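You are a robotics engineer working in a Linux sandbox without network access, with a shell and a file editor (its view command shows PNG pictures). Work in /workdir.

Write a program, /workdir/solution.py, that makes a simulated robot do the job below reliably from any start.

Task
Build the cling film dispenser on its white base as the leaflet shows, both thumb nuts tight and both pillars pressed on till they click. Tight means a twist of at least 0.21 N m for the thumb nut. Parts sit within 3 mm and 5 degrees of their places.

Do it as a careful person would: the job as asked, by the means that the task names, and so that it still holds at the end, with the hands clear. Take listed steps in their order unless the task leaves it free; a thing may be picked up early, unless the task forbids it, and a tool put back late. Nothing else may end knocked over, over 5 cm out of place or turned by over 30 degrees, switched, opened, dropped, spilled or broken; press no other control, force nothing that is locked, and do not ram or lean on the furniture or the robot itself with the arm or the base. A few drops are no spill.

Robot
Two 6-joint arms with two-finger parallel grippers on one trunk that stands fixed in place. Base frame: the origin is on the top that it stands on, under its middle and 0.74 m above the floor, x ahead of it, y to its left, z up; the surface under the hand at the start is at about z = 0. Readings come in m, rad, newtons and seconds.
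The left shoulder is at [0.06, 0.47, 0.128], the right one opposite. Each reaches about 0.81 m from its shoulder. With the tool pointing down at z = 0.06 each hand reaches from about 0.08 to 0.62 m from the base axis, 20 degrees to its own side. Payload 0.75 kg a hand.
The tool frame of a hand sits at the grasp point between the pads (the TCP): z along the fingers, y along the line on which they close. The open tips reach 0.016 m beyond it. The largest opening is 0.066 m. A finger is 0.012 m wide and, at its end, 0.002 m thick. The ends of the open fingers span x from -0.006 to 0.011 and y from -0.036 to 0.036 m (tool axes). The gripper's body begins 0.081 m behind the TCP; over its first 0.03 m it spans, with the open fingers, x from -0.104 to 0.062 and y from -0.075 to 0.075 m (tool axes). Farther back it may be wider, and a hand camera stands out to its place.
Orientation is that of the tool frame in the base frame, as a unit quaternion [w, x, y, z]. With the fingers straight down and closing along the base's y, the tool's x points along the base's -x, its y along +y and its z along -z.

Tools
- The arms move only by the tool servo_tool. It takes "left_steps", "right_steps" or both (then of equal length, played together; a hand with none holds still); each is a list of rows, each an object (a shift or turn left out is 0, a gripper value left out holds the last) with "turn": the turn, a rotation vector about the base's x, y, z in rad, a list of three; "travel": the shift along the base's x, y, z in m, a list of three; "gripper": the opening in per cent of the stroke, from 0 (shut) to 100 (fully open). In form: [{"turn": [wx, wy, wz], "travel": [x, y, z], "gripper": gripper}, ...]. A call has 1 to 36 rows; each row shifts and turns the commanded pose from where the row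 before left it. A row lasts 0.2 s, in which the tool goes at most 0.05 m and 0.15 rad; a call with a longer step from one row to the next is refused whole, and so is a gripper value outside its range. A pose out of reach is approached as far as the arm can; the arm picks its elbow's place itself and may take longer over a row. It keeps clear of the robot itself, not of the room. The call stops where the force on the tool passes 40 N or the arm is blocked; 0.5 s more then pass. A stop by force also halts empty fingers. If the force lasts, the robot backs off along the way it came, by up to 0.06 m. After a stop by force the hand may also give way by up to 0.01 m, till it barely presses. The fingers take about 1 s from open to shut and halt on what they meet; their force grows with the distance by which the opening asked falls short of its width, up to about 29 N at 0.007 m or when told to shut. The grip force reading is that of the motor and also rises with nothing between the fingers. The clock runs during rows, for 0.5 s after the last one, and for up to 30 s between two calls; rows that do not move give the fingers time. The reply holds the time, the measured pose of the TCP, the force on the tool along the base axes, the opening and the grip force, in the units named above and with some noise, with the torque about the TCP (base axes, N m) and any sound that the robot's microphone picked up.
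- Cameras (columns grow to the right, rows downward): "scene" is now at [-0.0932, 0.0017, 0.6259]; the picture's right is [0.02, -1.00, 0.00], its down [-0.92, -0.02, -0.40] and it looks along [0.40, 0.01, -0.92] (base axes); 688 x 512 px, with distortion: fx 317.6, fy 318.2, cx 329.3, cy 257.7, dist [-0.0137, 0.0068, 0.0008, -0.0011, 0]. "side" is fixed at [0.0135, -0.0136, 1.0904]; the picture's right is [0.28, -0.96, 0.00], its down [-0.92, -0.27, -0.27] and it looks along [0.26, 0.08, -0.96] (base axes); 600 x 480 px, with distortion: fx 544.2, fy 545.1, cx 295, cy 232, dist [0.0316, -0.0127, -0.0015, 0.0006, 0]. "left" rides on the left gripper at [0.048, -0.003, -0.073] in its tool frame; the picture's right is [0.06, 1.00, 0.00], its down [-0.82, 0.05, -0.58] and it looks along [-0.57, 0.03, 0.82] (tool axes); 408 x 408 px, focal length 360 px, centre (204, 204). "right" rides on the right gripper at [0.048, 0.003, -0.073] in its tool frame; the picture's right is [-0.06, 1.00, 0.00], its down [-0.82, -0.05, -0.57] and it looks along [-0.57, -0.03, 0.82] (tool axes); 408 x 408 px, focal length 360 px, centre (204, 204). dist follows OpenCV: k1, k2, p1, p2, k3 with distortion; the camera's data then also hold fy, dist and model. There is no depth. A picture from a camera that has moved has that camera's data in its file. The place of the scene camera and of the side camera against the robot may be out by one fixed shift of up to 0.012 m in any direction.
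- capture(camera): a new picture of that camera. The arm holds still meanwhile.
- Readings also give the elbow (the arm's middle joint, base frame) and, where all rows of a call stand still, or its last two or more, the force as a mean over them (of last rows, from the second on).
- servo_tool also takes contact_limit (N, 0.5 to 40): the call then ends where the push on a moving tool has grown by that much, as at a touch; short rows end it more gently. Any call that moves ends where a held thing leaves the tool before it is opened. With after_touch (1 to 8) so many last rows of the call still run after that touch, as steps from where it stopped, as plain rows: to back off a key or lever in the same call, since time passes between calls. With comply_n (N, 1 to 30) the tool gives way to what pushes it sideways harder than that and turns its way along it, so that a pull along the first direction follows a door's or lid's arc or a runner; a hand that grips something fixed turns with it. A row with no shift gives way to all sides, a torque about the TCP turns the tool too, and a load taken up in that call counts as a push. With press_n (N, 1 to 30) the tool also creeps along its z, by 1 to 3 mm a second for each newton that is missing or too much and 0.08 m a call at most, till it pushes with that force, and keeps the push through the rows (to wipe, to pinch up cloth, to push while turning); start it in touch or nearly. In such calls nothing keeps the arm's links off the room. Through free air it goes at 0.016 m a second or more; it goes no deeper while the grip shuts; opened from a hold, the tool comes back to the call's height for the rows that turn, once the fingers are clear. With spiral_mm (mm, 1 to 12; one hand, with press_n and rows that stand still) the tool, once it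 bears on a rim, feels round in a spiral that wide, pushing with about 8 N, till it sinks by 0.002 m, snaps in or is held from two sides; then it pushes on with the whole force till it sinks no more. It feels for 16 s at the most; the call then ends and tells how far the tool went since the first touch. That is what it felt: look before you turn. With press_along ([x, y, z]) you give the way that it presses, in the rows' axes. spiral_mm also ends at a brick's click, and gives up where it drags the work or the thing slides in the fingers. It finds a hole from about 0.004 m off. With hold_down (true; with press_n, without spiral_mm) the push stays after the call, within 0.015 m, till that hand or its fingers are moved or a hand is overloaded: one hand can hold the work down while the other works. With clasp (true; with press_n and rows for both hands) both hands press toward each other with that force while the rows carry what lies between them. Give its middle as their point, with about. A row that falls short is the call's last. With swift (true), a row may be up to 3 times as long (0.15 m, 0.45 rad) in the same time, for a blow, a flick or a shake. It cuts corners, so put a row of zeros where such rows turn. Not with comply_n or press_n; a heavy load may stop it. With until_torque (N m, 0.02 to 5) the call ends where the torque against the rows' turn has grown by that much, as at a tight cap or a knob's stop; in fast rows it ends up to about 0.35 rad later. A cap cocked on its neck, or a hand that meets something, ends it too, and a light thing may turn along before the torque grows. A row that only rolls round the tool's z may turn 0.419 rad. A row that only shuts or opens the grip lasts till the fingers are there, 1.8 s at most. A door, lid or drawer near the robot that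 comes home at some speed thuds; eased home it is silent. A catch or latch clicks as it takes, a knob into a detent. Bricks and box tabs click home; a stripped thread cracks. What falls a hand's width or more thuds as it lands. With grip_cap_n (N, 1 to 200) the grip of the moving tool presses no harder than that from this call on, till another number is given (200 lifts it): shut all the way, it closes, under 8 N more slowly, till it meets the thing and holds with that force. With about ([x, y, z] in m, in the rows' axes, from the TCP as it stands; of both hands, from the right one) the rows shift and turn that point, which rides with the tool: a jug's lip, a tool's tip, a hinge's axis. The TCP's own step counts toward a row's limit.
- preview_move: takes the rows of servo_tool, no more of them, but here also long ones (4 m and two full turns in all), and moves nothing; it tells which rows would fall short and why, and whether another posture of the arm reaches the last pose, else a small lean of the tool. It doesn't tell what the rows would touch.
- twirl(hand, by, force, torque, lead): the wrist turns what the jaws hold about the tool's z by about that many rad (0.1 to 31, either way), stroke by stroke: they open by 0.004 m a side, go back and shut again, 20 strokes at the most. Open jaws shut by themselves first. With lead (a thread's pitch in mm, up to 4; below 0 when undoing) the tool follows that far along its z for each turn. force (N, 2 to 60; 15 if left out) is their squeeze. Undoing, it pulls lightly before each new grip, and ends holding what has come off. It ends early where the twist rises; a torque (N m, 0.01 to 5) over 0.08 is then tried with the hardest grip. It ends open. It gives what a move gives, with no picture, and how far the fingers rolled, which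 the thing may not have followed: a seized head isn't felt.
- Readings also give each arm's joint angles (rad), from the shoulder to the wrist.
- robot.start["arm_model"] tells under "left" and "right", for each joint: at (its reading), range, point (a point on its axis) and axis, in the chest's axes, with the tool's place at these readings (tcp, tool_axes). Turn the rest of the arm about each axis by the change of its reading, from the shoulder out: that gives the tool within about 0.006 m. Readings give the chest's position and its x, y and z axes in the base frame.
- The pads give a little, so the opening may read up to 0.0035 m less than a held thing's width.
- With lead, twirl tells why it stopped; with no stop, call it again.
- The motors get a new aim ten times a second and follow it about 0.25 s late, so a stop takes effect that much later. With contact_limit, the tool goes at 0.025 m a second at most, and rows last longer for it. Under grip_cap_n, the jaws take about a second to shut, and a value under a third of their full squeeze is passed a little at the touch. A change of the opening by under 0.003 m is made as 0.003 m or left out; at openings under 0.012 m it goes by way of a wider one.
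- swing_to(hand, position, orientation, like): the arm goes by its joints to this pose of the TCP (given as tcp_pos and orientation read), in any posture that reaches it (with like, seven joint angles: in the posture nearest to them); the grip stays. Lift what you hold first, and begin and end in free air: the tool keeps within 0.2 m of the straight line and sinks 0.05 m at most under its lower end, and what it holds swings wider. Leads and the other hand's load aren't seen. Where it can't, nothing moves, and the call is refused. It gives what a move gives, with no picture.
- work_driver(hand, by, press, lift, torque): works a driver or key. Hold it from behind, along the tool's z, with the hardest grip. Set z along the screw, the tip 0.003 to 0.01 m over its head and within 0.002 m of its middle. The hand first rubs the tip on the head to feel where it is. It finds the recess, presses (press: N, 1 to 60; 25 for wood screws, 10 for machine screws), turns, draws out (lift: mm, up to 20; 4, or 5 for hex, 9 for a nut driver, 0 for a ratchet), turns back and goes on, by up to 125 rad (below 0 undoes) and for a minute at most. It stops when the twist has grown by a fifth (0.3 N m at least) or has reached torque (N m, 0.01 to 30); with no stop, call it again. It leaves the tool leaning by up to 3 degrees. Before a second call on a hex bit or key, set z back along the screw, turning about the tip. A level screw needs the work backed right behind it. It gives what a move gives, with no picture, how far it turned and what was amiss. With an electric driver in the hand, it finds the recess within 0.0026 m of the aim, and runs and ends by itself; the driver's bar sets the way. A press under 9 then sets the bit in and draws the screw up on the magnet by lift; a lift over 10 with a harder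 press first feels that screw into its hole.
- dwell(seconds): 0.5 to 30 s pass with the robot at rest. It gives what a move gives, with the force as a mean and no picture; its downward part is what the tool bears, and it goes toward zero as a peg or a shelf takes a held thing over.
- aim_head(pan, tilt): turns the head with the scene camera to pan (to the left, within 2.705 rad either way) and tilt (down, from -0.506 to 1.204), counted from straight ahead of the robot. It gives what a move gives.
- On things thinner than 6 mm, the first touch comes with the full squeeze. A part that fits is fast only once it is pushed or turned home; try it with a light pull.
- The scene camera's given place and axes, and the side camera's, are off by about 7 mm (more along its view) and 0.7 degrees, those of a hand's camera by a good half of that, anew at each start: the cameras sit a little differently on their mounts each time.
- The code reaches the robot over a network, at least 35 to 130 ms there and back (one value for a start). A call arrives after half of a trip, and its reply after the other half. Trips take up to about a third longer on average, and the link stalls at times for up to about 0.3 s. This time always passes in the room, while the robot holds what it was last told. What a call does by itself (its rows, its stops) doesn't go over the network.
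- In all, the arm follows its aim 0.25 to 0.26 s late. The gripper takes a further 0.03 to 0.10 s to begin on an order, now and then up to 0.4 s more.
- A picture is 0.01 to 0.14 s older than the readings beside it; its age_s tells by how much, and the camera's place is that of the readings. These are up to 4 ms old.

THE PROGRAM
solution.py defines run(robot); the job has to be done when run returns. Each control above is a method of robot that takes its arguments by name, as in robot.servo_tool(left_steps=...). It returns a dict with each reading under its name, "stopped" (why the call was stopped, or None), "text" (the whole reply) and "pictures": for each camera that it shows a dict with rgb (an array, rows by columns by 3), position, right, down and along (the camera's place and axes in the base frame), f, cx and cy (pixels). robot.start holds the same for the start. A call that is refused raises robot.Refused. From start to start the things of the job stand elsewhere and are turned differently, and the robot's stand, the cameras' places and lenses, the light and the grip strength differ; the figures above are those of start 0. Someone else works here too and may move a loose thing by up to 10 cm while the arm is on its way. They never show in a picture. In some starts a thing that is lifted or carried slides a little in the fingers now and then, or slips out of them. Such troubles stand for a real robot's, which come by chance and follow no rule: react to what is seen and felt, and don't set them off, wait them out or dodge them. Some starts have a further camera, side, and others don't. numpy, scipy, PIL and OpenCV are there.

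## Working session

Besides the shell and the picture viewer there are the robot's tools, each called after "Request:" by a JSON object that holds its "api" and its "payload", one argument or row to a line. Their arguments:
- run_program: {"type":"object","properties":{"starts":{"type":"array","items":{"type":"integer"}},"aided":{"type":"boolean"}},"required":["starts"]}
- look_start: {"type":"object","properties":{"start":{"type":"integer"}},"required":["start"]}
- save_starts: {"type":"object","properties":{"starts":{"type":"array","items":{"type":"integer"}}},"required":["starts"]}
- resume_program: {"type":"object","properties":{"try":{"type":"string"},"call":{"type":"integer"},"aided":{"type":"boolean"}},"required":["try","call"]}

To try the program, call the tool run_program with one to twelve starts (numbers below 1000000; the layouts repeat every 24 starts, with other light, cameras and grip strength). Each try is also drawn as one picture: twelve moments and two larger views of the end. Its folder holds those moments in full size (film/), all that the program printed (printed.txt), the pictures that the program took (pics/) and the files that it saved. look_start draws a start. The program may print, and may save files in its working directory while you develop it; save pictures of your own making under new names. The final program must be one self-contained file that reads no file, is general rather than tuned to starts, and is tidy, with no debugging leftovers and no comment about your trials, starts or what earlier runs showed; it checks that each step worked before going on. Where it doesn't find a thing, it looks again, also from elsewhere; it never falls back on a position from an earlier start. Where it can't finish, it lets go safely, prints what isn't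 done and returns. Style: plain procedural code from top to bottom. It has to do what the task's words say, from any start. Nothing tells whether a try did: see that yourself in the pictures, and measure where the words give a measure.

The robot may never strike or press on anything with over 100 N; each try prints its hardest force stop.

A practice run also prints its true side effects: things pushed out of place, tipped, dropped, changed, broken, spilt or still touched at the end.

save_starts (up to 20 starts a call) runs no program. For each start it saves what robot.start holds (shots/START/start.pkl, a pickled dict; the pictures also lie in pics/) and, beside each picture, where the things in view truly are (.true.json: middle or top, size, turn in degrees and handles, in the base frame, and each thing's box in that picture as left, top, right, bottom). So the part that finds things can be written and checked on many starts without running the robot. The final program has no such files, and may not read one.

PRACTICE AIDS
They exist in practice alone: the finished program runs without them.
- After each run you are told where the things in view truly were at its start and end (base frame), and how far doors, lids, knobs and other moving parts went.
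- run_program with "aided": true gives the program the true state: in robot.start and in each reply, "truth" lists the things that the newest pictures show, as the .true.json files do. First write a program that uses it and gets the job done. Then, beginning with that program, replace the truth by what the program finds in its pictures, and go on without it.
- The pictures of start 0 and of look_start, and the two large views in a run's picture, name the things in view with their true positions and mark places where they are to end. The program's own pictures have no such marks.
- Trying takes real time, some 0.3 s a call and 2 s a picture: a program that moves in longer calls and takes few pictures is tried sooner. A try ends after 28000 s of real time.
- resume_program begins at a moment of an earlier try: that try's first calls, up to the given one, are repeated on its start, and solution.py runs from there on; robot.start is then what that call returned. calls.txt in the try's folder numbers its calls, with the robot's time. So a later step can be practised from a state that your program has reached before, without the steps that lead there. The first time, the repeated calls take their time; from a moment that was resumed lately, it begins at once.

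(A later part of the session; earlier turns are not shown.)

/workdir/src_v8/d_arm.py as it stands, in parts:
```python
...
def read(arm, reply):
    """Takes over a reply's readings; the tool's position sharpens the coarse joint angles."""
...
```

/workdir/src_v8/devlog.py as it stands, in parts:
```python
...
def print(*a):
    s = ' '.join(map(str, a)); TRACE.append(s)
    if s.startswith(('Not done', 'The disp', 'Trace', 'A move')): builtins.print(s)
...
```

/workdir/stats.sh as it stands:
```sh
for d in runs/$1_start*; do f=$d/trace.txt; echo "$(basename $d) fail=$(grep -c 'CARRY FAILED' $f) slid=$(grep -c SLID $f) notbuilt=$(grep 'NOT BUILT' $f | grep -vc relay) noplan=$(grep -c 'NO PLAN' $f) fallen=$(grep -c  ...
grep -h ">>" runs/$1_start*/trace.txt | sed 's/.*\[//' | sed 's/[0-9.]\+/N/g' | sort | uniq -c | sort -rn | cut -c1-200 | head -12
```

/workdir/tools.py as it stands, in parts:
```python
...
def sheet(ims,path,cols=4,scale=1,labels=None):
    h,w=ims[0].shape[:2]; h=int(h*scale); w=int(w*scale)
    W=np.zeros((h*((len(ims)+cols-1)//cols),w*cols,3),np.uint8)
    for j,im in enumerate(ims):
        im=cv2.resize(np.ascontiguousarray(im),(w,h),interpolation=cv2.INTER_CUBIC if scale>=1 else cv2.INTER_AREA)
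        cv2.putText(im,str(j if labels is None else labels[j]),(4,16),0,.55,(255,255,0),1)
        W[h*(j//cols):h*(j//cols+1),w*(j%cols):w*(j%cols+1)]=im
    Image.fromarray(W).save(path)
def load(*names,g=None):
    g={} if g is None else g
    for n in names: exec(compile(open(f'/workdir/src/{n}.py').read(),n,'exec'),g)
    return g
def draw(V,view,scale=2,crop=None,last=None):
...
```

```bash
cd /workdir && bash stats.sh 029; grep -n "carry left rod" -A32 runs/029_start109/trace.txt | cut -c1-220 | head -120
```

```text
029_start103 fail=4 slid=0 notbuilt=4 noplan=0 fallen=0 stop=3 bottoms=13 blind=0 descents=13 carries=17 [bracket CARRY FAILED   73] [bracket CARRY FAILED   113] [ring CARRY FAILED   570] [roller CARRY FAILED   611] 
029_start104 fail=1 slid=0 notbuilt=1 noplan=0 fallen=0 stop=0 bottoms=14 blind=0 descents=15 carries=14 [bracket CARRY FAILED   66] 
029_start105 fail=2 slid=0 notbuilt=2 noplan=0 fallen=0 stop=1 bottoms=12 blind=0 descents=15 carries=15 [bracket CARRY FAILED   68] [ring CARRY FAILED   530] 
029_start106 fail=0 slid=0 notbuilt=0 noplan=0 fallen=0 stop=0 bottoms=14 blind=0 descents=14 carries=13 
029_start107 fail=1 slid=9 notbuilt=1 noplan=0 fallen=0 stop=0 bottoms=20 blind=0 descents=21 carries=14 [ CARRY FAILED taken holding 720] 
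029_start108 fail=0 slid=0 notbuilt=0 noplan=0 fallen=0 stop=0 bottoms=17 blind=0 descents=17 carries=14 
029_start109 fail=1 slid=6 notbuilt=1 noplan=0 fallen=0 stop=1 bottoms=16 blind=0 descents=16 carries=15 [rod CARRY FAILED taken  669] 
029_start110 fail=0 slid=0 notbuilt=0 noplan=0 fallen=0 stop=0 bottoms=13 blind=0 descents=13 carries=13 
029_start111 fail=2 slid=2 notbuilt=2 noplan=0 fallen=0 stop=2 bottoms=14 blind=0 descents=14 carries=16 [bracket CARRY FAILED   107] [bracket CARRY FAILED   123] 
029_start112 fail=0 slid=0 notbuilt=0 noplan=0 fallen=0 stop=0 bottoms=13 blind=0 descents=13 carries=13 
029_start113 fail=0 slid=0 notbuilt=1 noplan=0 fallen=0 stop=0 bottoms=16 blind=0 descents=16 carries=14 
029_start114 fail=0 slid=0 notbuilt=0 noplan=0 fallen=0 stop=0 bottoms=12 blind=0 descents=12 carries=12 
     24 'heard: snap']
     13 'stopped in row N (right hand): the torque grew by the amount asked; the commanded pose is now the measured one']
     13 'stopped in row N (left hand): the torque grew by the amount asked; the commanded pose is now the measured one']
      4 'stopped in row N (right hand): the held thing left the tool; the commanded pose is now the measured one']
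      3 'stopped in row N (left hand): the held thing left the tool; the commanded pose is now the measured one']
329:carry left rod cost 4.4  lean 10.0 q [ 0.35  0.21  2.   -0.17  0.91  1.62] [ 0.8   0.63  1.11  0.17  1.26 -0.75] 657
330-  locate rod 0.97 [-1.21 -6.2  -0.05] [-0.05  0.02 -0.01] sd [0.26 0.47 0.34]
331-  locate rod 0.95 [-0.48 -0.01 -0.22] [-0.24  0.12  0.08] sd [0.21 0.4  0.3 ]
332-  gripped rod w 12.2 [-0.38 -0.26  0.67] [-0.21  0.12  0.09]
333-   fit_held rod 0.7 0.94 [0.18 0.16 0.22] [ 0.   -0.07 -0.05] w 12.2
334-   >> 668 servo_tool ['stopped in row 6 (left hand): the held thing left the tool; the commanded pose is now the measured one']
335-STOPPED stopped in row 6 (left hand): the held thing left the tool; the commanded pose is now the measured one
336-CARRY FAILED taken  669
337-NOT BUILT  674
338-survey rod(424,363,62;0.2) rod(271,444,62;0.2) fil(487,326,62;0.2)
339:carry left rod cost 5.4  lean 0.0 q [ 0.07 -0.27  2.57  0.05  0.83  1.21] [ 0.9   0.65  1.08 -0.1   1.29 -0.6 ] 675
340-  locate rod 0.97 [ 0.03 -5.68 -0.01] [-0.02  0.01  0.29] sd [0.26 0.47 0.34]
341-  locate rod 0.95 [-0.03  0.08  0.09] [ 0.03 -0.01 -0.04] sd [0.2  0.38 0.3 ]
342-  gripped rod w 12.2 [-0.2   0.22 -0.79] [ 0.16 -0.    0.08]
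343-   fit_held rod 0.7 0.95 [ 0.26  0.16 -0.45] [0.08 0.28 0.16] w 12.2
344-   fit_held rod 0.4 0.91 [ 0.12  0.02 -0.3 ] [ 0.02  0.23 -0.14] w 12.2
345-   fit_held rod 4.0 0.96 [ 4.2  -0.02 -1.15] [ 0.01 -0.64 -0.1 ] w 12.2
346-SLID 689
347-  base left 0.00 [0. 0. 0.] [0. 0. 0.]
348-   fit_held rod 0.4 0.95 [-0.09 -0.05  0.02] [-0.01  0.09  0.07] w 12.2
349-   fit_held rod 4.0 0.96 [-2.52 -0.03  0.35] [-0.01  0.76  0.01] w 12.2
350-  base left 0.00 [0. 0. 0.] [0. 0. 0.]
351-   lower 16.6 [-0.66  0.03 15.93] [0.05 0.17 0.18]
352-   lower 11.7 [-0.28 -0.52 11.11] [ 0.19 -0.15 -0.22]
353-   lower 6.8 [-0.6  -1.05  6.67] [-0.14 -0.17  0.03]
354-   lower 1.9 [-0.62 -1.12  6.54] [-0.39 -0.48 -0.02]
355-   fit_held rod 0.4 0.82 [-0.02  0.    0.22] [-0.01 -0.71 -0.42] w 12.2
356-   fit_held rod 4.0 0.95 [-1.41  0.01 -0.26] [ 0.02 -3.44 -0.34] w 12.2
357-SLID 698
358-  at bottom True [-0.62 -2.41  6.51] [-3.84 -0.43 -0.3 ]
359-   fit_held rod 0.4 0.80 [ 0.05  0.06 -0.  ] [ 0.01  0.01 -0.06] w 12.2
360-   fit_held rod 4.0 0.93 [ 4.2   0.04 -0.43] [ 0.02 -1.25 -0.06] w 12.2
361-SLID 701
362-  base left 0.00 [0. 0. 0.] [0. 0. 0.]
363-   fit_held rod 0.4 0.97 [-0.14 -0.1   0.16] [-0.03  0.11  0.18] w 12.2
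364-   fit_held rod 4.0 0.94 [-4.55 -0.02  0.58] [-0.02  1.42  0.06] w 12.2
365-  base left 0.00 [0. 0. 0.] [0. 0. 0.]
366-   lower 16.6 [-0.62  0.56 15.32] [ 0.25  0.15 -0.07]
367-   lower 11.7 [-0.31  0.39 12.24] [0.12 0.07 0.03]
368-   lower 6.8 [-0.64 -0.09  7.02] [ 0.06  0.07 -0.02]
369-   lower 1.9 [-0.55 -0.3   6.89] [-0.03 -0.27 -0.1 ]
370-   fit_held rod 0.4 0.82 [-0.03  0.09  0.2 ] [ 0.03 -0.68 -0.52] w 11.8
371-   fit_held rod 4.0 0.96 [-0.88  0.1  -0.02] [ 0.07 -3.8  -0.45] w 11.8
--
392:carry left rod cost 2.2  lean 0.0 q [0.25 0.21 1.98 0.05 0.93 1.39] [ 1.08  0.44  1.44 -0.12  1.17 -0.39] 736
393-  locate rod 0.96 [-0.49 -4.89 -0.05] [-0.05  0.02  0.14] sd [0.26 0.47 0.34]
394-  locate rod 0.98 [-0.12 -0.08 -0.15] [-0.14  0.06 -0.06] sd [0.2  0.38 0.3 ]
395-  gripped rod w 12.2 [0.52 0.22 0.13] [-0.06 -0.3   0.22]
396-   fit_held rod 0.7 0.96 [0.21 0.14 0.2 ] [0.02 0.12 0.2 ] w 12.2
397-   fit_held rod 0.4 0.95 [ 0.32 -0.03  0.98] [-0.02  0.41 -0.37] w 12.2
398-   fit_held rod 4.0 0.93 [ 1.9  -0.01  1.3 ] [ 0.01 -0.26 -0.33] w 12.2
399-  base left 0.88 [-0.55 -0.16 -0.44] [0.03 0.18 0.07]
400-   lower 16.6 [-0.7   0.72 15.1 ] [0.19 0.09 0.07]
401-   lower 11.7 [-0.43  1.02  9.53] [0.38 0.12 0.29]
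402-   lower 6.8 [-0.54  2.31  2.89] [0.43 0.12 0.14]
403-   lower 1.9 [-0.13  0.2   1.06] [ 0.31 -0.04  0.12]
404-   lower -3.0 [0.03 0.05 0.84] [ 0.03 -0.11  0.1 ]
405-   fit_held rod 0.4 0.95 [0.2  0.04 0.36] [-0.    0.17  0.  ] w 12.2
406-   fit_held rod 4.0 0.96 [2.45 0.02 0.25] [ 0.   -0.47  0.05] w 12.2
407-  at bottom True [0.14 0.25 0.5 ] [ 0.2  -0.12  0.12]
408-  level 1.00 loose 1.00 [ 0.28 -0.04  0.17]
409-  seated rod 1.00 [ 0.31 -0.33  0.02] [-0.01 -0.   -0.04]
410-Done: near rod
411-survey fil(487,326,62;0.2)
412-carry left film cost 0.8  lean 0.0 q [0.29 0.4  1.65 0.05 1.08 1.44] [ 0.93  0.59  1.06  0.04  1.48 -0.6 ] 764
413-  locate film 1.00 [-0.34 -2.04 -0.1 ] [-0.07  0.05 -0.1 ] sd [0.13 0.22 0.26]
414-  locate film 0.99 [ 0.14 -0.46 -0.43] [-0.03  0.03 -0.02] sd [0.14 0.28 0.14]
415-  gripped film w 59.8 [-0.2   0.12 -0.24] [ 0.05 -0.31  0.43]
416-   fit_held film 0.7 0.96 [0.2  0.16 0.69] [ 0.   -0.08  0.35] w 59.8
417-   fit_held film 0.4 0.99 [ 0.05  0.   -0.07] [-0.01  0.05 -0.01] w 59.8
418-   fit_held film 4.0 0.99 [ 0.71 -0.01 -0.11] [-0.01  0.05 -0.01] w 59.8
419-  base left 0.77 [0.86 0.05 2.26] [-0.4  -0.03 -0.14]
420-   lower 8.3 [-1.34  1.59  5.08] [ 0.44 -0.11 -0.03]
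421-   lower 2.7 [ 0.39 -0.81  2.19] [ 0.05 -0.39 -0.03]
422-   lower -3.0 [-0.05  0.08 -2.65] [ 0.05 -0.25 -0.53]
423-   fit_held film 0.4 0.97 [ 0.03  0.38 -1.19] [ 0.05 -0.72 -0.24] w 59.2
424-   fit_held film 4.0 0.98 [ 0.98  0.05 -1.9 ] [ 0.02 -0.24 -0.5 ] w 59.2
```

View /workdir/runs/029_start109/film.png

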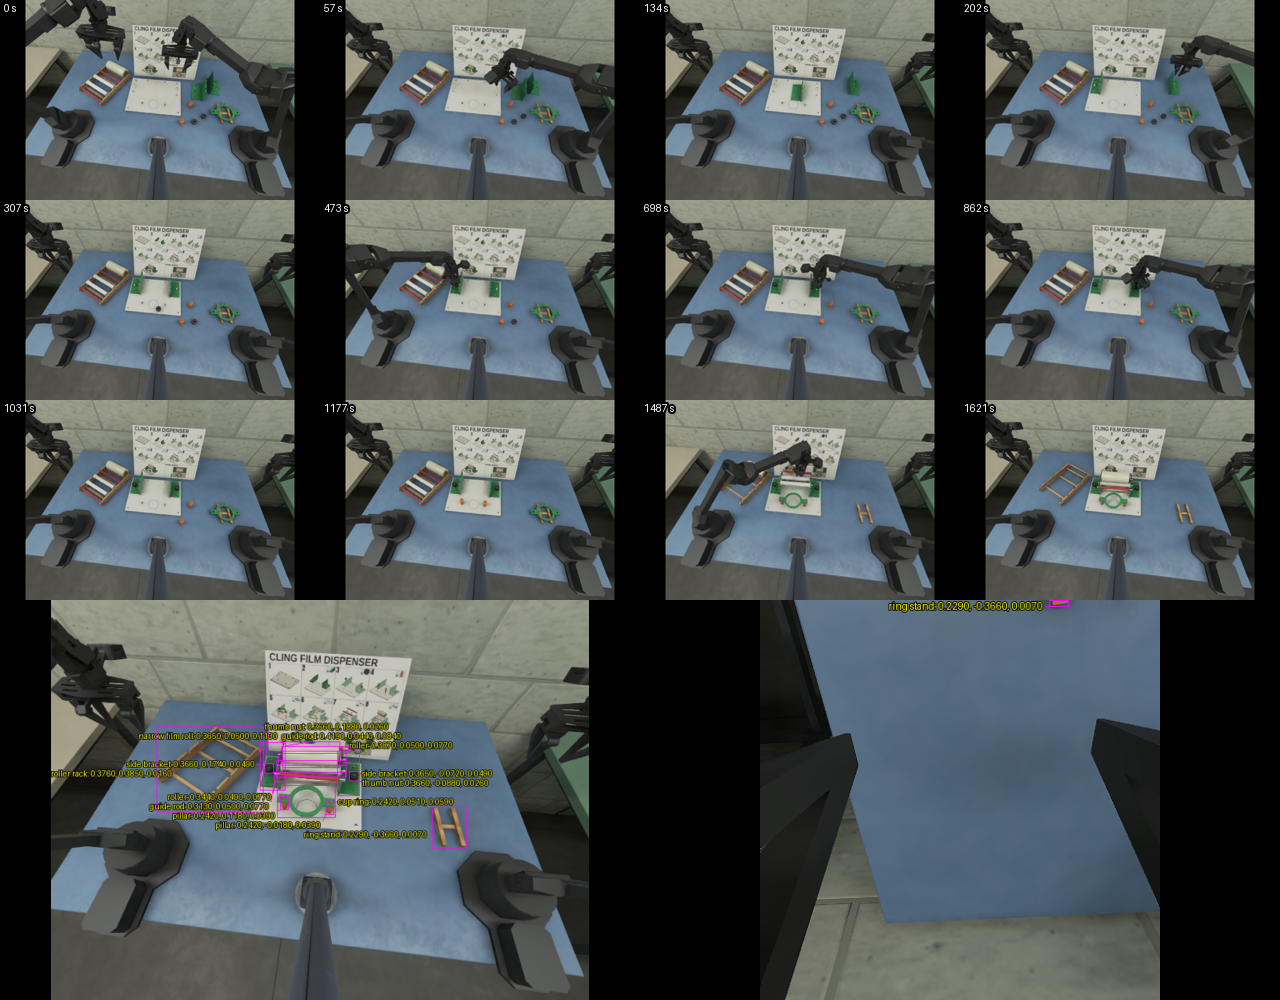

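```bash
cd /workdir && sed -n 371,392p runs/029_start109/trace.txt | cut -c1-220; python - <<'EOF'
import pickle
C,L,I,cell=pickle.load(open('/workdir/runs/029_start109/log.pkl','rb'))
print([(x[0],x[1]) for x in I if 655<x[0]<740])
EOF
grep -n "carry left rod" -A70 runs/029_start107/trace.txt | cut -c1-200 | head -130
```

```text
   fit_held rod 4.0 0.96 [-0.88  0.1  -0.02] [ 0.07 -3.8  -0.45] w 11.8
SLID 709
  at bottom True [-0.39 -0.98  6.38] [-3.84 -0.18 -0.33]
   fit_held rod 0.4 0.79 [-0.02  0.06 -0.1 ] [ 0.02 -0.23 -0.12] w 11.8
   fit_held rod 4.0 0.97 [ 1.2   0.06 -0.77] [ 0.03 -1.85 -0.12] w 11.8
SLID 712
  base left 0.00 [0. 0. 0.] [0. 0. 0.]
   fit_held rod 0.4 0.96 [-0.07 -0.09  0.41] [-0.04  0.49  0.18] w 11.8
   fit_held rod 4.0 0.96 [-3.   -0.01  0.7 ] [-0.02  1.97  0.06] w 11.8
  base left 0.00 [0. 0. 0.] [0. 0. 0.]
   lower 16.6 [-0.54  1.02 14.97] [ 0.32  0.15 -0.02]
   lower 11.7 [-0.24  0.27 12.94] [0.06 0.1  0.02]
   lower 6.8 [0.21 0.55 8.05] [-0.02  0.05  0.16]
   lower 1.9 [0.13 0.39 6.69] [ 0.08 -0.4   0.45]
   fit_held rod 0.4 0.89 [-0.03  0.05  0.12] [ 0.04 -0.65 -0.38] w 11.8
   fit_held rod 4.0 0.96 [ 0.1   0.05 -0.11] [ 0.08 -3.86 -0.3 ] w 11.8
  at bottom True [-0.98  0.44  6.5 ] [-0.63 -0.41  0.71]
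  level 0.93 loose 1.00 [-0.82 -4.45  6.96]
  seated rod 0.93 [ 0.58 -0.07  0.19] [-0.02 -0.02  0.61]
Done: far rod
survey rod(424,363,62;0.2) fil(487,326,62;0.2)
carry left rod cost 2.2  lean 0.0 q [0.25 0.21 1.98 0.05 0.93 1.39] [ 1.08  0.44  1.44 -0.12  1.17 -0.39] 736
[(658, 'locate rod 0.97'), (660, 'locate rod 0.95'), (666, 'held rod 0.7 0.94'), (676, 'locate rod 0.97'), (678, 'locate rod 0.95'), (684, 'held rod 0.7 0.95'), (688, 'held rod 0.4 0.91'), (688, 'held rod 4.0 0.96'), (688, 'base 0.00'), (690, 'held rod 0.4 0.95'), (690, 'held rod 4.0 0.96'), (690, 'base 0.00'), (697, 'held rod 0.4 0.82'), (697, 'held rod 4.0 0.95'), (700, 'held rod 0.4 0.80'), (700, 'held rod 4.0 0.93'), (700, 'base 0.00'), (702, 'held rod 0.4 0.97'), (702, 'held rod 4.0 0.94'), (702, 'base 0.00'), (708, 'held rod 0.4 0.82'), (708, 'held rod 4.0 0.96'), (711, 'held rod 0.4 0.79'), (711, 'held rod 4.0 0.97'), (711, 'base 0.00'), (713, 'held rod 0.4 0.96'), (713, 'held rod 4.0 0.96'), (713, 'base 0.00'), (728, 'held rod 0.4 0.89'), (728, 'held rod 4.0 0.96'), (733, 'seated rod 0.93'), (737, 'locate rod 0.96'), (739, 'locate rod 0.98')]
333:carry left rod cost 4.4  lean 10.0 q [ 0.12  0.29  1.88  0.21  0.92 -1.31] [ 0.81  0.65  1.08  0.13  1.29 -0.82] 654
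334-  locate rod 0.96 [-0.74  3.15 -0.04] [ 0.03  0.02 -0.38] sd [0.35 1.03 0.34]
335-  locate rod 0.95 [ 0.11  0.06 -0.01] [ 0.06  0.02 -0.06] sd [0.16 0.47 0.31]
336-  gripped rod w 12.0 [ 0.17 -0.83 -0.44] [-0.2   0.02 -0.18]
337-   fit_held rod 0.7 0.98 [-0.38  0.01 -0.09] [-0.03 -0.95 -0.09] w 12.0
338-   fit_held rod 0.4 0.96 [-0.08 -0.    0.  ] [-0.01 -0.16 -0.08] w 12.0
339-   fit_held rod 4.0 0.94 [-3.09  0.08  0.89] [-0.03  0.46 -0.18] w 12.0
340-  base left 0.00 [0. 0. 0.] [0. 0. 0.]
341-   lower 16.6 [ 0.13  0.93 14.52] [ 0.25 -0.14 -0.03]
342-   lower 11.7 [-0.11  0.42 13.05] [ 0.04 -0.06 -0.06]
343-   lower 6.8 [ 0.13 -0.57  7.49] [-0.09  0.   -0.17]
344-   lower 1.9 [ 0.22 -0.98  6.09] [-0.21 -0.22 -0.22]
345-   fit_held rod 0.4 0.79 [0.11 0.19 0.69] [-0.09 -0.68 -0.69] w 12.0
346-   fit_held rod 4.0 0.95 [-2.63  0.07  0.33] [-0.01 -4.26 -0.14] w 12.0
347-SLID 674
348-  at bottom True [ 0.33 -3.6   6.16] [-4.47 -0.25 -0.08]
349-   fit_held rod 0.4 0.96 [-0.05  0.01  0.01] [-0.01  0.   -0.05] w 12.0
350-   fit_held rod 4.0 0.97 [-1.47  0.04  0.29] [-0.01  0.33 -0.09] w 12.0
351-  base left 0.00 [0. 0. 0.] [0. 0. 0.]
352-   lower 16.6 [-0.5  -0.2  15.13] [-0.06 -0.12  0.1 ]
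353-   lower 11.7 [-0.59  0.31 12.78] [ 0.07 -0.02  0.14]
354-   lower 6.8 [0.38 0.35 7.01] [-0.07 -0.14  0.28]
355-   lower 1.9 [0.39 0.29 5.52] [-0.28 -0.2   0.25]
356-   lower -3.0 [0.39 0.21 5.44] [-0.61 -0.52  0.17]
357-   fit_held rod 0.4 0.76 [0.03 0.14 0.5 ] [-0.03 -0.48 -0.28] w 12.0
358-   fit_held rod 4.0 0.96 [-0.84 -0.02 -0.29] [ 0.01 -3.62  0.23] w 12.0
359-SLID 686
360-  at bottom True [ 0.42 -0.63  5.98] [-4.23 -0.57 -0.08]
361-   fit_held rod 0.4 0.96 [-0.01  0.02  0.01] [0.   0.03 0.  ] w 12.0
362-   fit_held rod 4.0 0.96 [-0.38  0.03  0.07] [ 0.    0.11 -0.  ] w 12.0
363-  base left 0.00 [0. 0. 0.] [0. 0. 0.]
364-   lower 16.6 [ 0.33 -0.62 14.49] [-0.1  -0.1   0.04]
365-   lower 11.7 [ 0.31 -0.27 13.86] [-0.05 -0.06  0.18]
366-   lower 6.8 [0.77 0.38 6.12] [-0.09 -0.09  0.17]
367-   lower 1.9 [0.93 0.13 5.24] [-0.33 -0.3   0.29]
368-   lower -3.0 [0.9  0.07 5.18] [-0.54 -0.49  0.18]
369-   fit_held rod 0.4 0.77 [-0.02  0.14  0.36] [-0.02 -0.63 -0.54] w 12.0
370-   fit_held rod 4.0 0.97 [ 0.11 -0.01 -0.43] [ 0.01 -3.73 -0.11] w 12.0
371-SLID 698
372-  at bottom True [-0.15  0.19  5.85] [-4.27 -0.53  0.27]
373-   fit_held rod 0.4 0.96 [-0.02  0.01  0.02] [-0.    0.02  0.02] w 12.0
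374-   fit_held rod 4.0 0.97 [-0.6   0.01  0.08] [-0.    0.18  0.  ] w 12.0
375-  base left 0.00 [0. 0. 0.] [0. 0. 0.]
376-   lower 16.6 [-0.36 -0.2  15.03] [0.09 0.12 0.04]
377-   lower 11.7 [ 0.6   0.08 11.39] [-0.18 -0.13 -0.02]
378-   lower 6.8 [0.48 0.3  9.89] [-0.06 -0.04  0.21]
379-   lower 1.9 [ 0.59 -0.18  7.07] [-0.23 -0.18  0.16]
380-   fit_held rod 0.4 0.74 [-0.03  0.16  0.43] [ 0.01 -0.52 -0.49] w 12.0
381-   fit_held rod 4.0 0.96 [ 0.51 -0.   -0.37] [-0.   -4.24  0.05] w 12.0
382-SLID 709
383-  at bottom True [ 0.6  -0.71  7.7 ] [-4.47 -0.23  0.11]
384-   fit_held rod 0.4 0.95 [-0.    0.    0.04] [-0.    0.07  0.  ] w 12.0
385-   fit_held rod 4.0 0.96 [-0.08  0.01  0.08] [ 0.    0.17 -0.01] w 12.0
386-  base left 0.00 [0. 0. 0.] [0. 0. 0.]
387-   lower 16.6 [-0.63 -0.11 12.56] [-0.03  0.16 -0.12]
388-   lower 11.7 [-0.67 -0.88  9.79] [-0.05 -0.04 -0.03]
389-   lower 6.8 [-0.81 -0.81  7.62] [-0.13  0.02 -0.05]
390-   lower 1.9 [-0.83 -0.87  5.77] [-0.39 -0.2  -0.15]
391-   lower -3.0 [-0.87 -0.83  5.67] [-0.6  -0.38 -0.14]
392-   fit_held rod 0.4 0.83 [-0.03  0.12  0.27] [ 0.04 -0.55 -0.47] w 12.0
393-   fit_held rod 4.0 0.96 [ 0.09 -0.01 -0.53] [ 0.01 -3.92 -0.06] w 12.0
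394-SLID 719
395-  at bottom True [ 0.24 -0.72  6.4 ] [-4.52 -0.42 -0.09]
396-CARRY FAILED taken holding 720
397-   lower 29.6 [ 0.61 -0.03 29.92] [-0.07  0.21  0.41]
398-   lower 24.1 [ 1.21 -1.86 25.14] [ 0.01 -0.08  0.12]
399-   lower 18.7 [ 0.63 -1.04 19.52] [-0.27 -0.01 -0.01]
400-   lower 13.3 [ 0.34 -0.93 13.3 ] [-0.08 -0.05 -0.06]
401-   lower 7.9 [ 0.23 -0.16  8.45] [ 0.11 -0.11  0.04]
402-   lower 2.4 [0.01 0.05 3.59] [ 0.13 -0.24 -0.01]
403-   lower -3.0 [ 0.69 -0.35 -0.03] [-0.18 -0.29 -0.09]
--
406:carry left rod cost 5.5  lean 0.0 q [ 0.2   0.33  1.8   0.01  1.02 -1.1 ] [ 0.91  0.67  1.05 -0.14  1.32 -0.67] 736
407-  locate rod 0.96 [ 0.73 -0.9  -0.04] [ 0.04  0.02 -0.38] sd [0.2  0.52 0.34]
408-  locate rod 0.97 [-0.04  0.17 -0.05] [ 0.18  0.05 -0.02] sd [0.14 0.4  0.3 ]
409-  gripped rod w 12.0 [ 0.25 -0.32 -0.15] [ 0.26 -0.17  0.03]
410-   fit_held rod 0.7 0.98 [0.14 0.08 0.15] [ 0.01  0.05 -0.07] w 12.0
411-   fit_held rod 0.4 0.97 [ 0.21 -0.02  0.88] [-0.01  0.42 -0.07] w 12.0
412-   fit_held rod 4.0 0.98 [0.05 0.02 1.28] [ 0.    0.27 -0.06] w 12.0
413-  base left 0.00 [0. 0. 0.] [0. 0. 0.]
414-   lower 16.6 [-0.42  0.1  15.37] [ 0.13  0.1  -0.05]
415-   lower 11.7 [-0.08 -0.5  10.41] [0.06 0.11 0.24]
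416-   lower 6.8 [0.17 0.56 5.14] [0.08 0.03 0.15]
417-   lower 1.9 [-0.48  0.29  0.08] [0.24 0.17 0.18]
418-   lower -3.0 [-0.12 -0.02  0.  ] [0.03 0.02 0.14]
419-   fit_held rod 0.4 0.97 [0.11 0.02 0.18] [-0.    0.23 -0.05] w 12.0
420-   fit_held rod 4.0 0.96 [0.74 0.01 0.13] [ 0.    0.06 -0.04] w 12.0
421-  at bottom True [-0.07  0.1  -0.17] [0.25 0.02 0.23]
422-  level 1.00 loose 0.99 [ 0.04 -0.08 -0.34]
423-  seated rod 1.00 [-0.04  0.38 -0.04] [0.03 0.01 0.26]
424-Done: far rod
425-survey rod(298,316,107;0.2) fil(532,395,110;0.1)
426:carry left rod cost 2.1  lean 0.0 q [ 0.52 -0.04  2.33  0.01  0.86 -0.79] [ 1.09  0.46  1.41 -0.16  1.2  -0.47] 763
427-  locate rod 0.97 [ 0.87  0.25 -0.02] [ 0.03  0.01 -0.14] sd [0.19 0.5  0.34]
428-  locate rod 1.00 [-0.13 -0.07  0.13] [ 0.03 -0.01  0.04] sd [0.14 0.4  0.3 ]
429-  gripped rod w 12.0 [-0.   -0.48 -0.33] [ 0.04 -0.02  0.01]
430-   fit_held rod 0.7 0.97 [ 0.22  0.11 -0.18] [ 0.02  0.16 -0.07] w 12.0
431-   fit_held rod 0.4 0.94 [ 0.06  0.01 -0.  ] [ 0.   -0.02 -0.04] w 12.0
432-   fit_held rod 4.0 0.97 [ 1.9  -0.02 -0.22] [ 0.   -0.52  0.02] w 12.0
433-  base left 0.97 [-0.42  0.26  0.22] [0.01 0.19 0.33]
434-   lower 16.6 [-0.48  0.99 15.11] [ 0.4  -0.03  0.17]
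435-   lower 11.7 [-0.75 -0.09 10.17] [0.16 0.13 0.11]
436-   lower 6.8 [0.24 0.29 5.53] [0.23 0.09 0.07]
437-   lower 1.9 [0.17 0.4  0.91] [0.28 0.07 0.19]
438-   lower -3.0 [ 0.25  0.73 -0.04] [ 0.15 -0.04  0.17]
439-   fit_held rod 0.4 0.97 [0.11 0.03 0.03] [ 0.   -0.02 -0.1 ] w 12.0
440-   fit_held rod 4.0 0.97 [ 2.22 -0.01 -0.19] [ 0.   -0.62 -0.03] w 12.0
441-  at bottom True [ 0.29  0.86 -0.05] [ 0.11 -0.04  0.26]
442-  level 1.00 loose 1.00 [0.58 0.84 0.48]
443-  seated rod 1.00 [0.69 0.88 0.04] [ 0.01 -0.01  0.23]
444-Done: near rod
445-survey fil(533,396,113;0.1)
446-carry left film cost 0.9  lean 0.0 q [ 0.12  0.52  1.45  0.01  1.18 -1.09] [ 0.94  0.6   1.04  0.01  1.51 -0.67] 790
447-  locate film 1.00 [-1.96 -4.54  0.03] [-0.01  0.   -5.82] sd [0.11 0.22 0.25]
448-  locate film 1.00 [-0.36  0.33 -0.52] [ 0.13  0.04 -0.03] sd [0.1  0.28 0.13]
449-  gripped film w 60.0 [ 0.54 -0.39  0.32] [ 0.31 -0.25 -0.08]
450-   fit_held film 0.7 0.92 [0.08 0.09 0.23] [ 0.02 -0.23 -0.12] w 60.0
451-   fit_held film 0.4 0.97 [ 0.02  0.02 -0.06] [ 0.    0.01 -0.02] w 60.0
452-   fit_held film 4.0 0.96 [ 0.47  0.01 -0.08] [ 0.    0.01 -0.02] w 60.0
453-  base left 0.79 [-0.25 -0.3  -1.02] [0.2  0.02 0.08]
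454-   lower 8.3 [0.45 0.11 7.4 ] [ 0.14 -0.16 -0.01]
455-   lower 2.7 [-0.14  0.38  2.96] [ 0.19 -0.11 -0.05]
456-   lower -3.0 [ 1.12  0.43 -0.41] [ 0.04 -0.22  0.18]
457-   fit_held film 0.4 0.95 [ 0.01 -0.04 -0.25] [ 0.   -0.24  0.01] w 59.7
458-   fit_held film 4.0 0.96 [ 0.23 -0.05 -0.29] [ 0.   -0.24 -0.  ] w 59.7
459-  at bottom True [ 1.1   0.44 -0.16] [-0.2  -0.22  0.16]
460-  level 1.00 loose 0.97 [0.71 0.03 0.25]
461-  seated film 1.00 [ 0.78 -0.31  0.04] [-0.05  0.    0.51]
462-Done: film roll
463-The dispenser is built.
```

```bash
cd /workdir && python - <<'EOF'
from tools import *
V=load('a_geom','c_vision')
C,L,I,cell=pickle.load(open('runs/029_start109/log.pkl','rb'))
sel=[x for x in I if (x[0],x[1][:12]) in [(678,'locate rod 0'),(684,'held rod 0.7'),(688,'held rod 4.0'),(697,'held rod 4.0'),(728,'held rod 4.0'),(733,'seated rod 0')]]
ims=[draw(V,x[2],1) for x in sel]
sheet(ims,'v/a.png',cols=3,scale=1.3,labels=[f'{x[0]} {x[1]}' for x in sel])
EOF
grep -h -A1 "level" runs/02[1-9]_start*/trace.txt | grep -v '^--' | paste - - | grep -E "rod|roller|film" | awk '{printf "%s %.2f\n",$10=="seated"?$11:($9=="seated"?$10:$0), $4-$2}' | head -0
python - <<'EOF'
import glob,re,collections
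D=collections.defaultdict(list)
for f in sorted(glob.glob('/workdir/runs/02[0-9]_start*/trace.txt')):
    L=open(f).read().split('\n')
    for i,l in enumerate(L):
        if l.startswith('  level') and i+1<len(L):
            k=L[i+1].split()[1]; a=l.split(); D[k].append((round(float(a[3])-float(a[1]),2),f.split('/')[3],l[2:], L[i+2][:20]))
for k in ('rod','roller','film'):
    print(k,len(D[k]),collections.Counter(x[0] for x in D[k]).most_common())
    for x in sorted(D[k])[-8:]: print('   ',x)
EOF
```

```text
rod 72 [(0.0, 58), (-0.01, 7), (0.01, 4), (0.07, 1), (-0.02, 1), (0.03, 1)]
    (0.0, '029_start114', 'level 0.99 loose 0.99 [ 0.1   0.6  -1.01]', 'Done: far rod')
    (0.0, '029_start114', 'level 1.00 loose 1.00 [0.19 1.11 0.19]', 'Done: near rod')
    (0.01, '020_start24', 'level 0.99 loose 1.00 [0.13 1.01 0.05]', 'Done: near rod')
    (0.01, '020_start30', 'level 0.98 loose 0.99 [-0.47 -0.4  -0.05]', 'Done: near rod')
    (0.01, '020_start30', 'level 0.99 loose 1.00 [-0.34 -0.12 -0.91]', 'Done: far rod')
    (0.01, '025_start22', 'level 0.99 loose 1.00 [-0.13 -0.15 -0.28]', 'Done: far rod')
    (0.03, '029_start112', 'level 0.97 loose 1.00 [-0.26  0.77  0.75]', 'Done: far rod')
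    (0.07, '029_start109', 'level 0.93 loose 1.00 [-0.82 -4.45  6.96]', 'Done: far rod')
roller 67 [(0.0, 67)]
    (0.0, '029_start111', 'level 1.00 loose 1.00 [ 0.16 -0.27  0.63]', 'Done: far roller')
    (0.0, '029_start111', 'level 1.00 loose 1.00 [ 0.21 -0.07  0.34]', 'Done: near roller')
    (0.0, '029_start112', 'level 1.00 loose 1.00 [-0.02 -0.43 -0.18]', 'Done: far roller')
    (0.0, '029_start112', 'level 1.00 loose 1.00 [-0.08  0.35 -0.38]', 'Done: near roller')
    (0.0, '029_start113', 'level 1.00 loose 1.00 [-0.22 -0.28 -0.15]', 'Done: far roller')
    (0.0, '029_start113', 'level 1.00 loose 1.00 [-0.25  0.12  0.  ]', 'Done: near roller')
    (0.0, '029_start114', 'level 1.00 loose 1.00 [-0.13  0.55 -0.5 ]', 'Done: far roller')
    (0.0, '029_start114', 'level 1.00 loose 1.00 [-0.17 -0.79  0.64]', 'Done: near roller')
film 34 [(0.0, 27), (0.01, 4), (0.03, 1), (0.05, 1), (-0.03, 1)]
    (0.0, '029_start113', 'level 1.00 loose 1.00 [ 0.36  0.17 -0.1 ]', 'Done: film roll')
    (0.0, '029_start114', 'level 1.00 loose 1.00 [-0.01 -0.93  0.79]', 'Done: film roll')
    (0.01, '020_start30', 'level 0.99 loose 1.00 [ 0.15 -0.14  0.53]', 'Done: film roll')
    (0.01, '027_start18', 'level 0.99 loose 1.00 [ 0.45  1.24 -0.08]', 'Done: film roll')
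    (0.01, '029_start108', 'level 0.99 loose 1.00 [ 0.17 -0.93 -0.01]', 'Done: film roll')
    (0.01, '029_start112', 'level 0.99 loose 1.00 [-0.22 -0.64  0.29]', 'Done: film roll')
    (0.03, '025_start7', 'level 0.97 loose 1.00 [ 0.5   1.26 -0.58]', 'FELL IN True [ 0.45 ')
    (0.05, '025_start7', 'level 0.92 loose 0.97 [ 0.51  1.35 -0.57]', 'Done: film roll')
```

View /workdir/v/a.png

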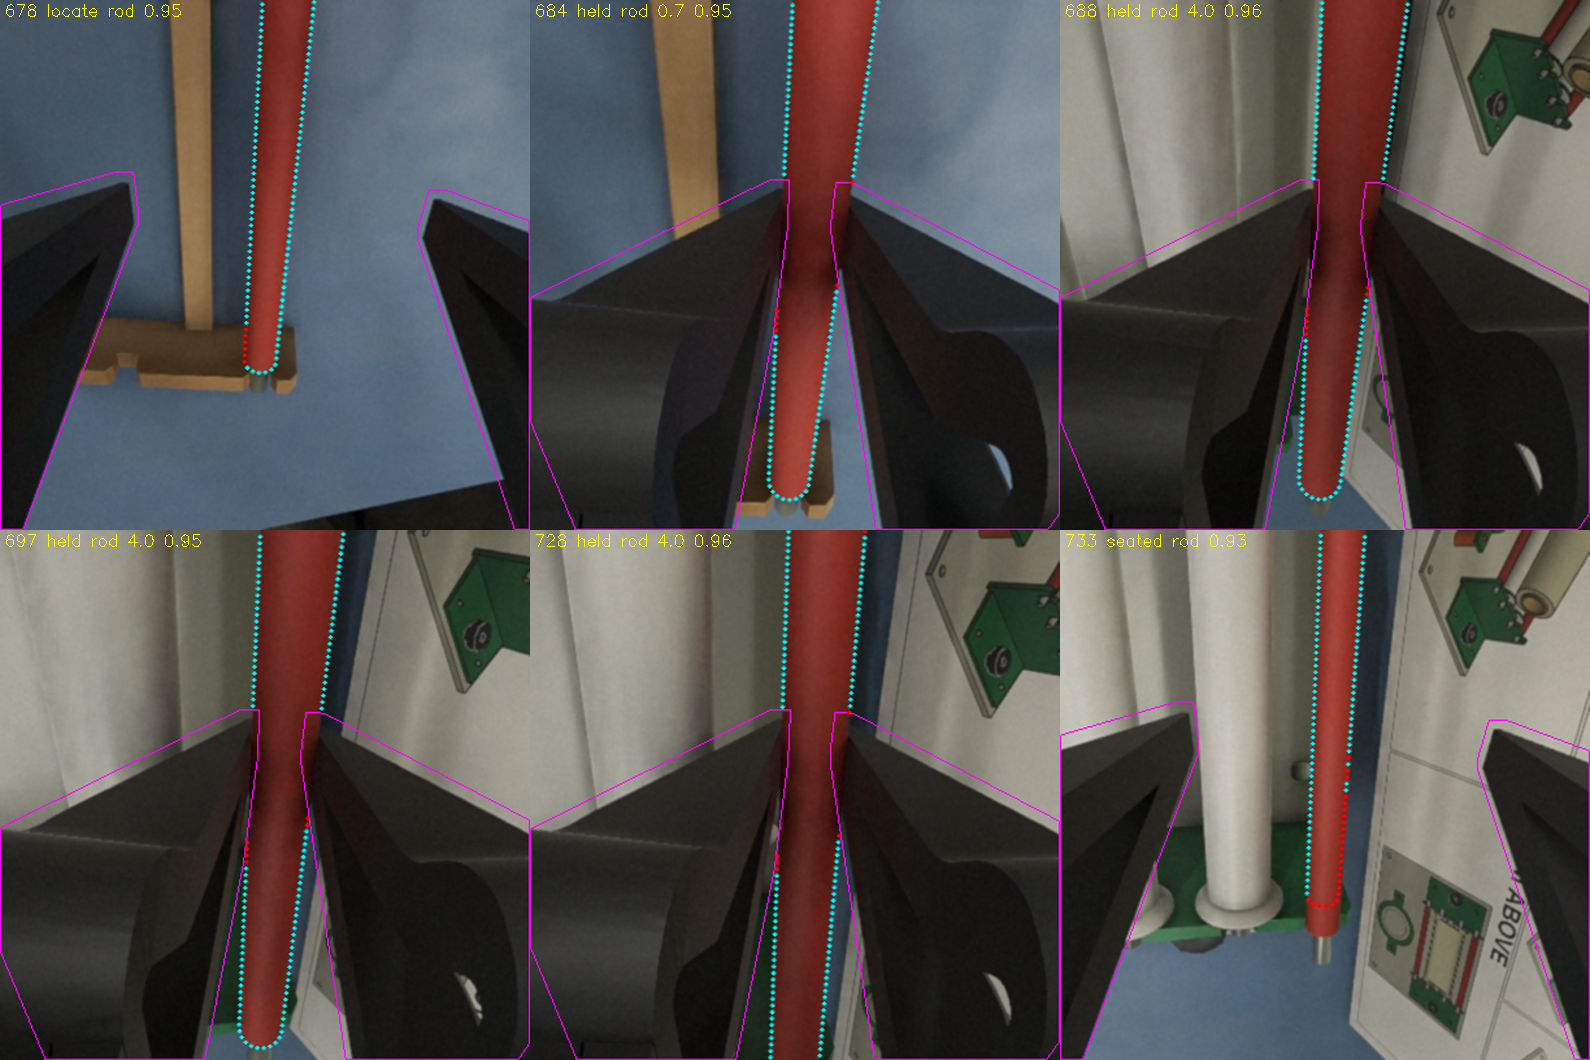

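```bash
cd /workdir && python - <<'EOF'
import glob,re,collections
rows=[];B=collections.defaultdict(list)
for f in sorted(glob.glob('/workdir/runs/01[6-9]_start*/trace.txt')+glob.glob('/workdir/runs/02[0-9]_start*/trace.txt')):
    L=open(f).read().split('\n'); lowered=False; kind=None; inj='INJECT' in ' '.join(L)
    for i,l in enumerate(L):
        if l.startswith('carry'): lowered=False; kind=l.split()[2]
        if l.startswith('   lower'): lowered=True
        if l.startswith('SLID') and not lowered: rows.append((kind,f.split('/')[3],L[i-2][12:].split('[')[0],L[i-1][12:]))
        if l.startswith('  at bottom') and kind in('rod','roller','film'):
            v=[float(x) for x in re.findall(r'-?\d+\.?\d*',l)]
            B[kind].append((v[2],v[1],v[3],f.split('/')[3]))
for r in sorted(rows): print(r)
for k in B:
    print(k,len(B[k])); print('  ',[x for x in sorted(B[k]) if x[0]>2.0])
EOF
```

```text
('bracket', '017_start23', 'bracket 0.4 0.82 ', 'bracket 4.0 0.93 [0.39 0.02 4.58] [-0.27  0.87  0.33] w 5.5')
('bracket', '020_start26', 'bracket 0.4 0.92 ', 'bracket 4.0 0.98 [ 0.02 -0.11  3.69] [-0.3   0.16 -0.03] w 5.5')
('bracket', '020_start33', 'bracket 0.4 0.75 ', 'bracket 4.0 0.98 [-3.12 -0.    6.16] [0.42 0.93 0.24] w 5.2')
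('bracket', '020_start34', 'bracket 0.4 0.41 ', 'bracket 4.0 0.49 [4.   0.09 4.48] [-0.71  9.15  0.32] w 5.2')
('bracket', '020_start34', 'bracket 0.4 0.45 ', 'bracket 4.0 0.56 [3.06 0.18 6.01] [-0.57 -0.28  0.18] w 5.2')
('bracket', '020_start34', 'bracket 0.4 0.82 ', 'bracket 4.0 0.95 [-0.04  0.02  5.14] [ 0.11  0.68 -0.1 ] w 5.5')
('bracket', '025_start22', 'bracket 0.4 0.80 ', 'bracket 4.0 0.90 [-0.29 -0.01  4.28] [-0.01  0.71 -0.07] w 5.6')
('bracket', '026_start5', 'bracket 0.4 0.81 ', 'bracket 4.0 0.95 [-0.24 -0.04  7.04] [0.45 1.08 0.07] w 5.3')
('bracket', '028_start16', 'bracket 0.4 0.76 ', 'bracket 4.0 0.95 [-0.5  -0.    6.07] [0.1  0.79 0.11] w 5.4')
('bracket', '028_start3', 'bracket 0.4 0.11 ', 'bracket 4.0 0.22 [6.27 0.65 4.98] [ 0.21  7.63 -0.02] w 5.4')
('bracket', '028_start3', 'bracket 0.4 0.76 ', 'bracket 4.0 0.96 [-0.02  0.01  6.42] [0.08 0.22 0.02] w 5.2')
('bracket', '029_start109', 'bracket 0.4 0.83 ', 'bracket 4.0 0.94 [-0.04  0.02  5.76] [ 0.18  0.79 -0.23] w 5.8')
('film', '017_start23', 'film 0.4 0.11 ', 'film 4.0 0.85 [-0.29  0.09 -5.  ] [0.01 3.68 0.06] w 58.2')
('film', '017_start31', 'film 0.4 0.17 ', 'film 4.0 0.89 [ 0.25 -0.01 -5.76] [-0.    2.82 -0.12] w 58.1')
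('nut', '020_start30', 'nut 0.4 0.81 ', 'nut 4.0 0.95 [ 0.06 -0.02 -0.26] [-0.   -1.66 -0.04] w 27.7')
('nut', '026_start5', 'nut 0.4 0.38 ', 'nut 4.0 0.45 [-1.52  0.33  2.96] [-0.06  3.37  0.01] w 28.3')
('nut', '029_start111', 'nut 0.4 0.34 ', 'nut 4.0 0.82 [-0.13 -0.02  5.13] [-0.19  2.05  0.2 ] w 27.4')
('pillar', '020_start26', 'pillar 0.4 0.52 ', 'pillar 4.0 0.92 [-1.84  0.08  3.06] [ 0.07  0.33 -0.03] w 18.6')
('pillar', '020_start26', 'pillar 0.4 0.62 ', 'pillar 4.0 0.75 [-0.72 -0.07  0.83] [-0.03 -0.04  0.01] w 18.3')
('ring', '016_start19', 'ring 0.4 0.74 ', 'ring 4.0 0.80 [-0.06 -0.32  0.38] [ 0.05  3.29 -0.01] w 25.4')
('ring', '017_start25', 'ring 0.4 0.34 ', 'ring 4.0 0.88 [0.01 0.07 0.6 ] [-0.07  4.13  0.36] w 25.5')
('ring', '027_start18', 'ring 0.4 0.85 ', 'ring 4.0 0.90 [-0.24  0.01  2.04] [ 0.03 -3.85 -0.05] w 24.9')
('rod', '029_start109', 'rod 0.4 0.91 ', 'rod 4.0 0.96 [ 4.2  -0.02 -1.15] [ 0.01 -0.64 -0.1 ] w 12.2')
('roller', '019_start16', 'roller 0.4 0.06 ', 'roller 4.0 0.81 [-0.57  0.07  1.76] [-0.06  2.57 -0.15] w 22.8')
('roller', '019_start16', 'roller 0.4 0.65 ', 'roller 4.0 0.97 [2.86 0.13 6.47] [-0.04  0.27 -0.07] w 22.8')
('roller', '019_start16', 'roller 4.0 0.26 ', 'roller 7.0 0.81 [ 2.21 -0.09  2.54] [ 0.08 13.62  0.18] w 22.8')
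('roller', '020_start33', 'roller 0.4 0.26 ', 'roller 4.0 0.98 [-0.16  0.07  3.33] [ 0.    1.22 -0.17] w 22.9')
('roller', '020_start37', 'roller 0.4 0.31 ', 'roller 4.0 1.00 [0.05 0.05 2.34] [-0.01  1.9  -0.06] w 23.0')
roller 92
   []
rod 102
   [(2.18, -1.5, -0.52, '017_start40'), (4.86, -1.94, -1.83, '017_start25'), (4.87, 1.44, -3.96, '020_start30'), (5.35, 1.87, -3.96, '020_start37'), (5.85, 0.19, -4.27, '029_start107'), (5.98, -0.63, -4.23, '029_start107'), (6.16, -3.6, -4.47, '029_start107'), (6.2, -0.31, -4.2, '017_start25'), (6.34, 4.13, 3.13, '020_start30'), (6.38, -0.98, -3.84, '029_start109'), (6.4, -0.72, -4.52, '029_start107'), (6.5, 0.44, -0.63, '029_start109'), (6.51, -2.41, -3.84, '029_start109'), (6.56, 2.98, 3.66, '017_start25'), (7.7, -0.71, -4.47, '029_start107')]
film 40
   []
```

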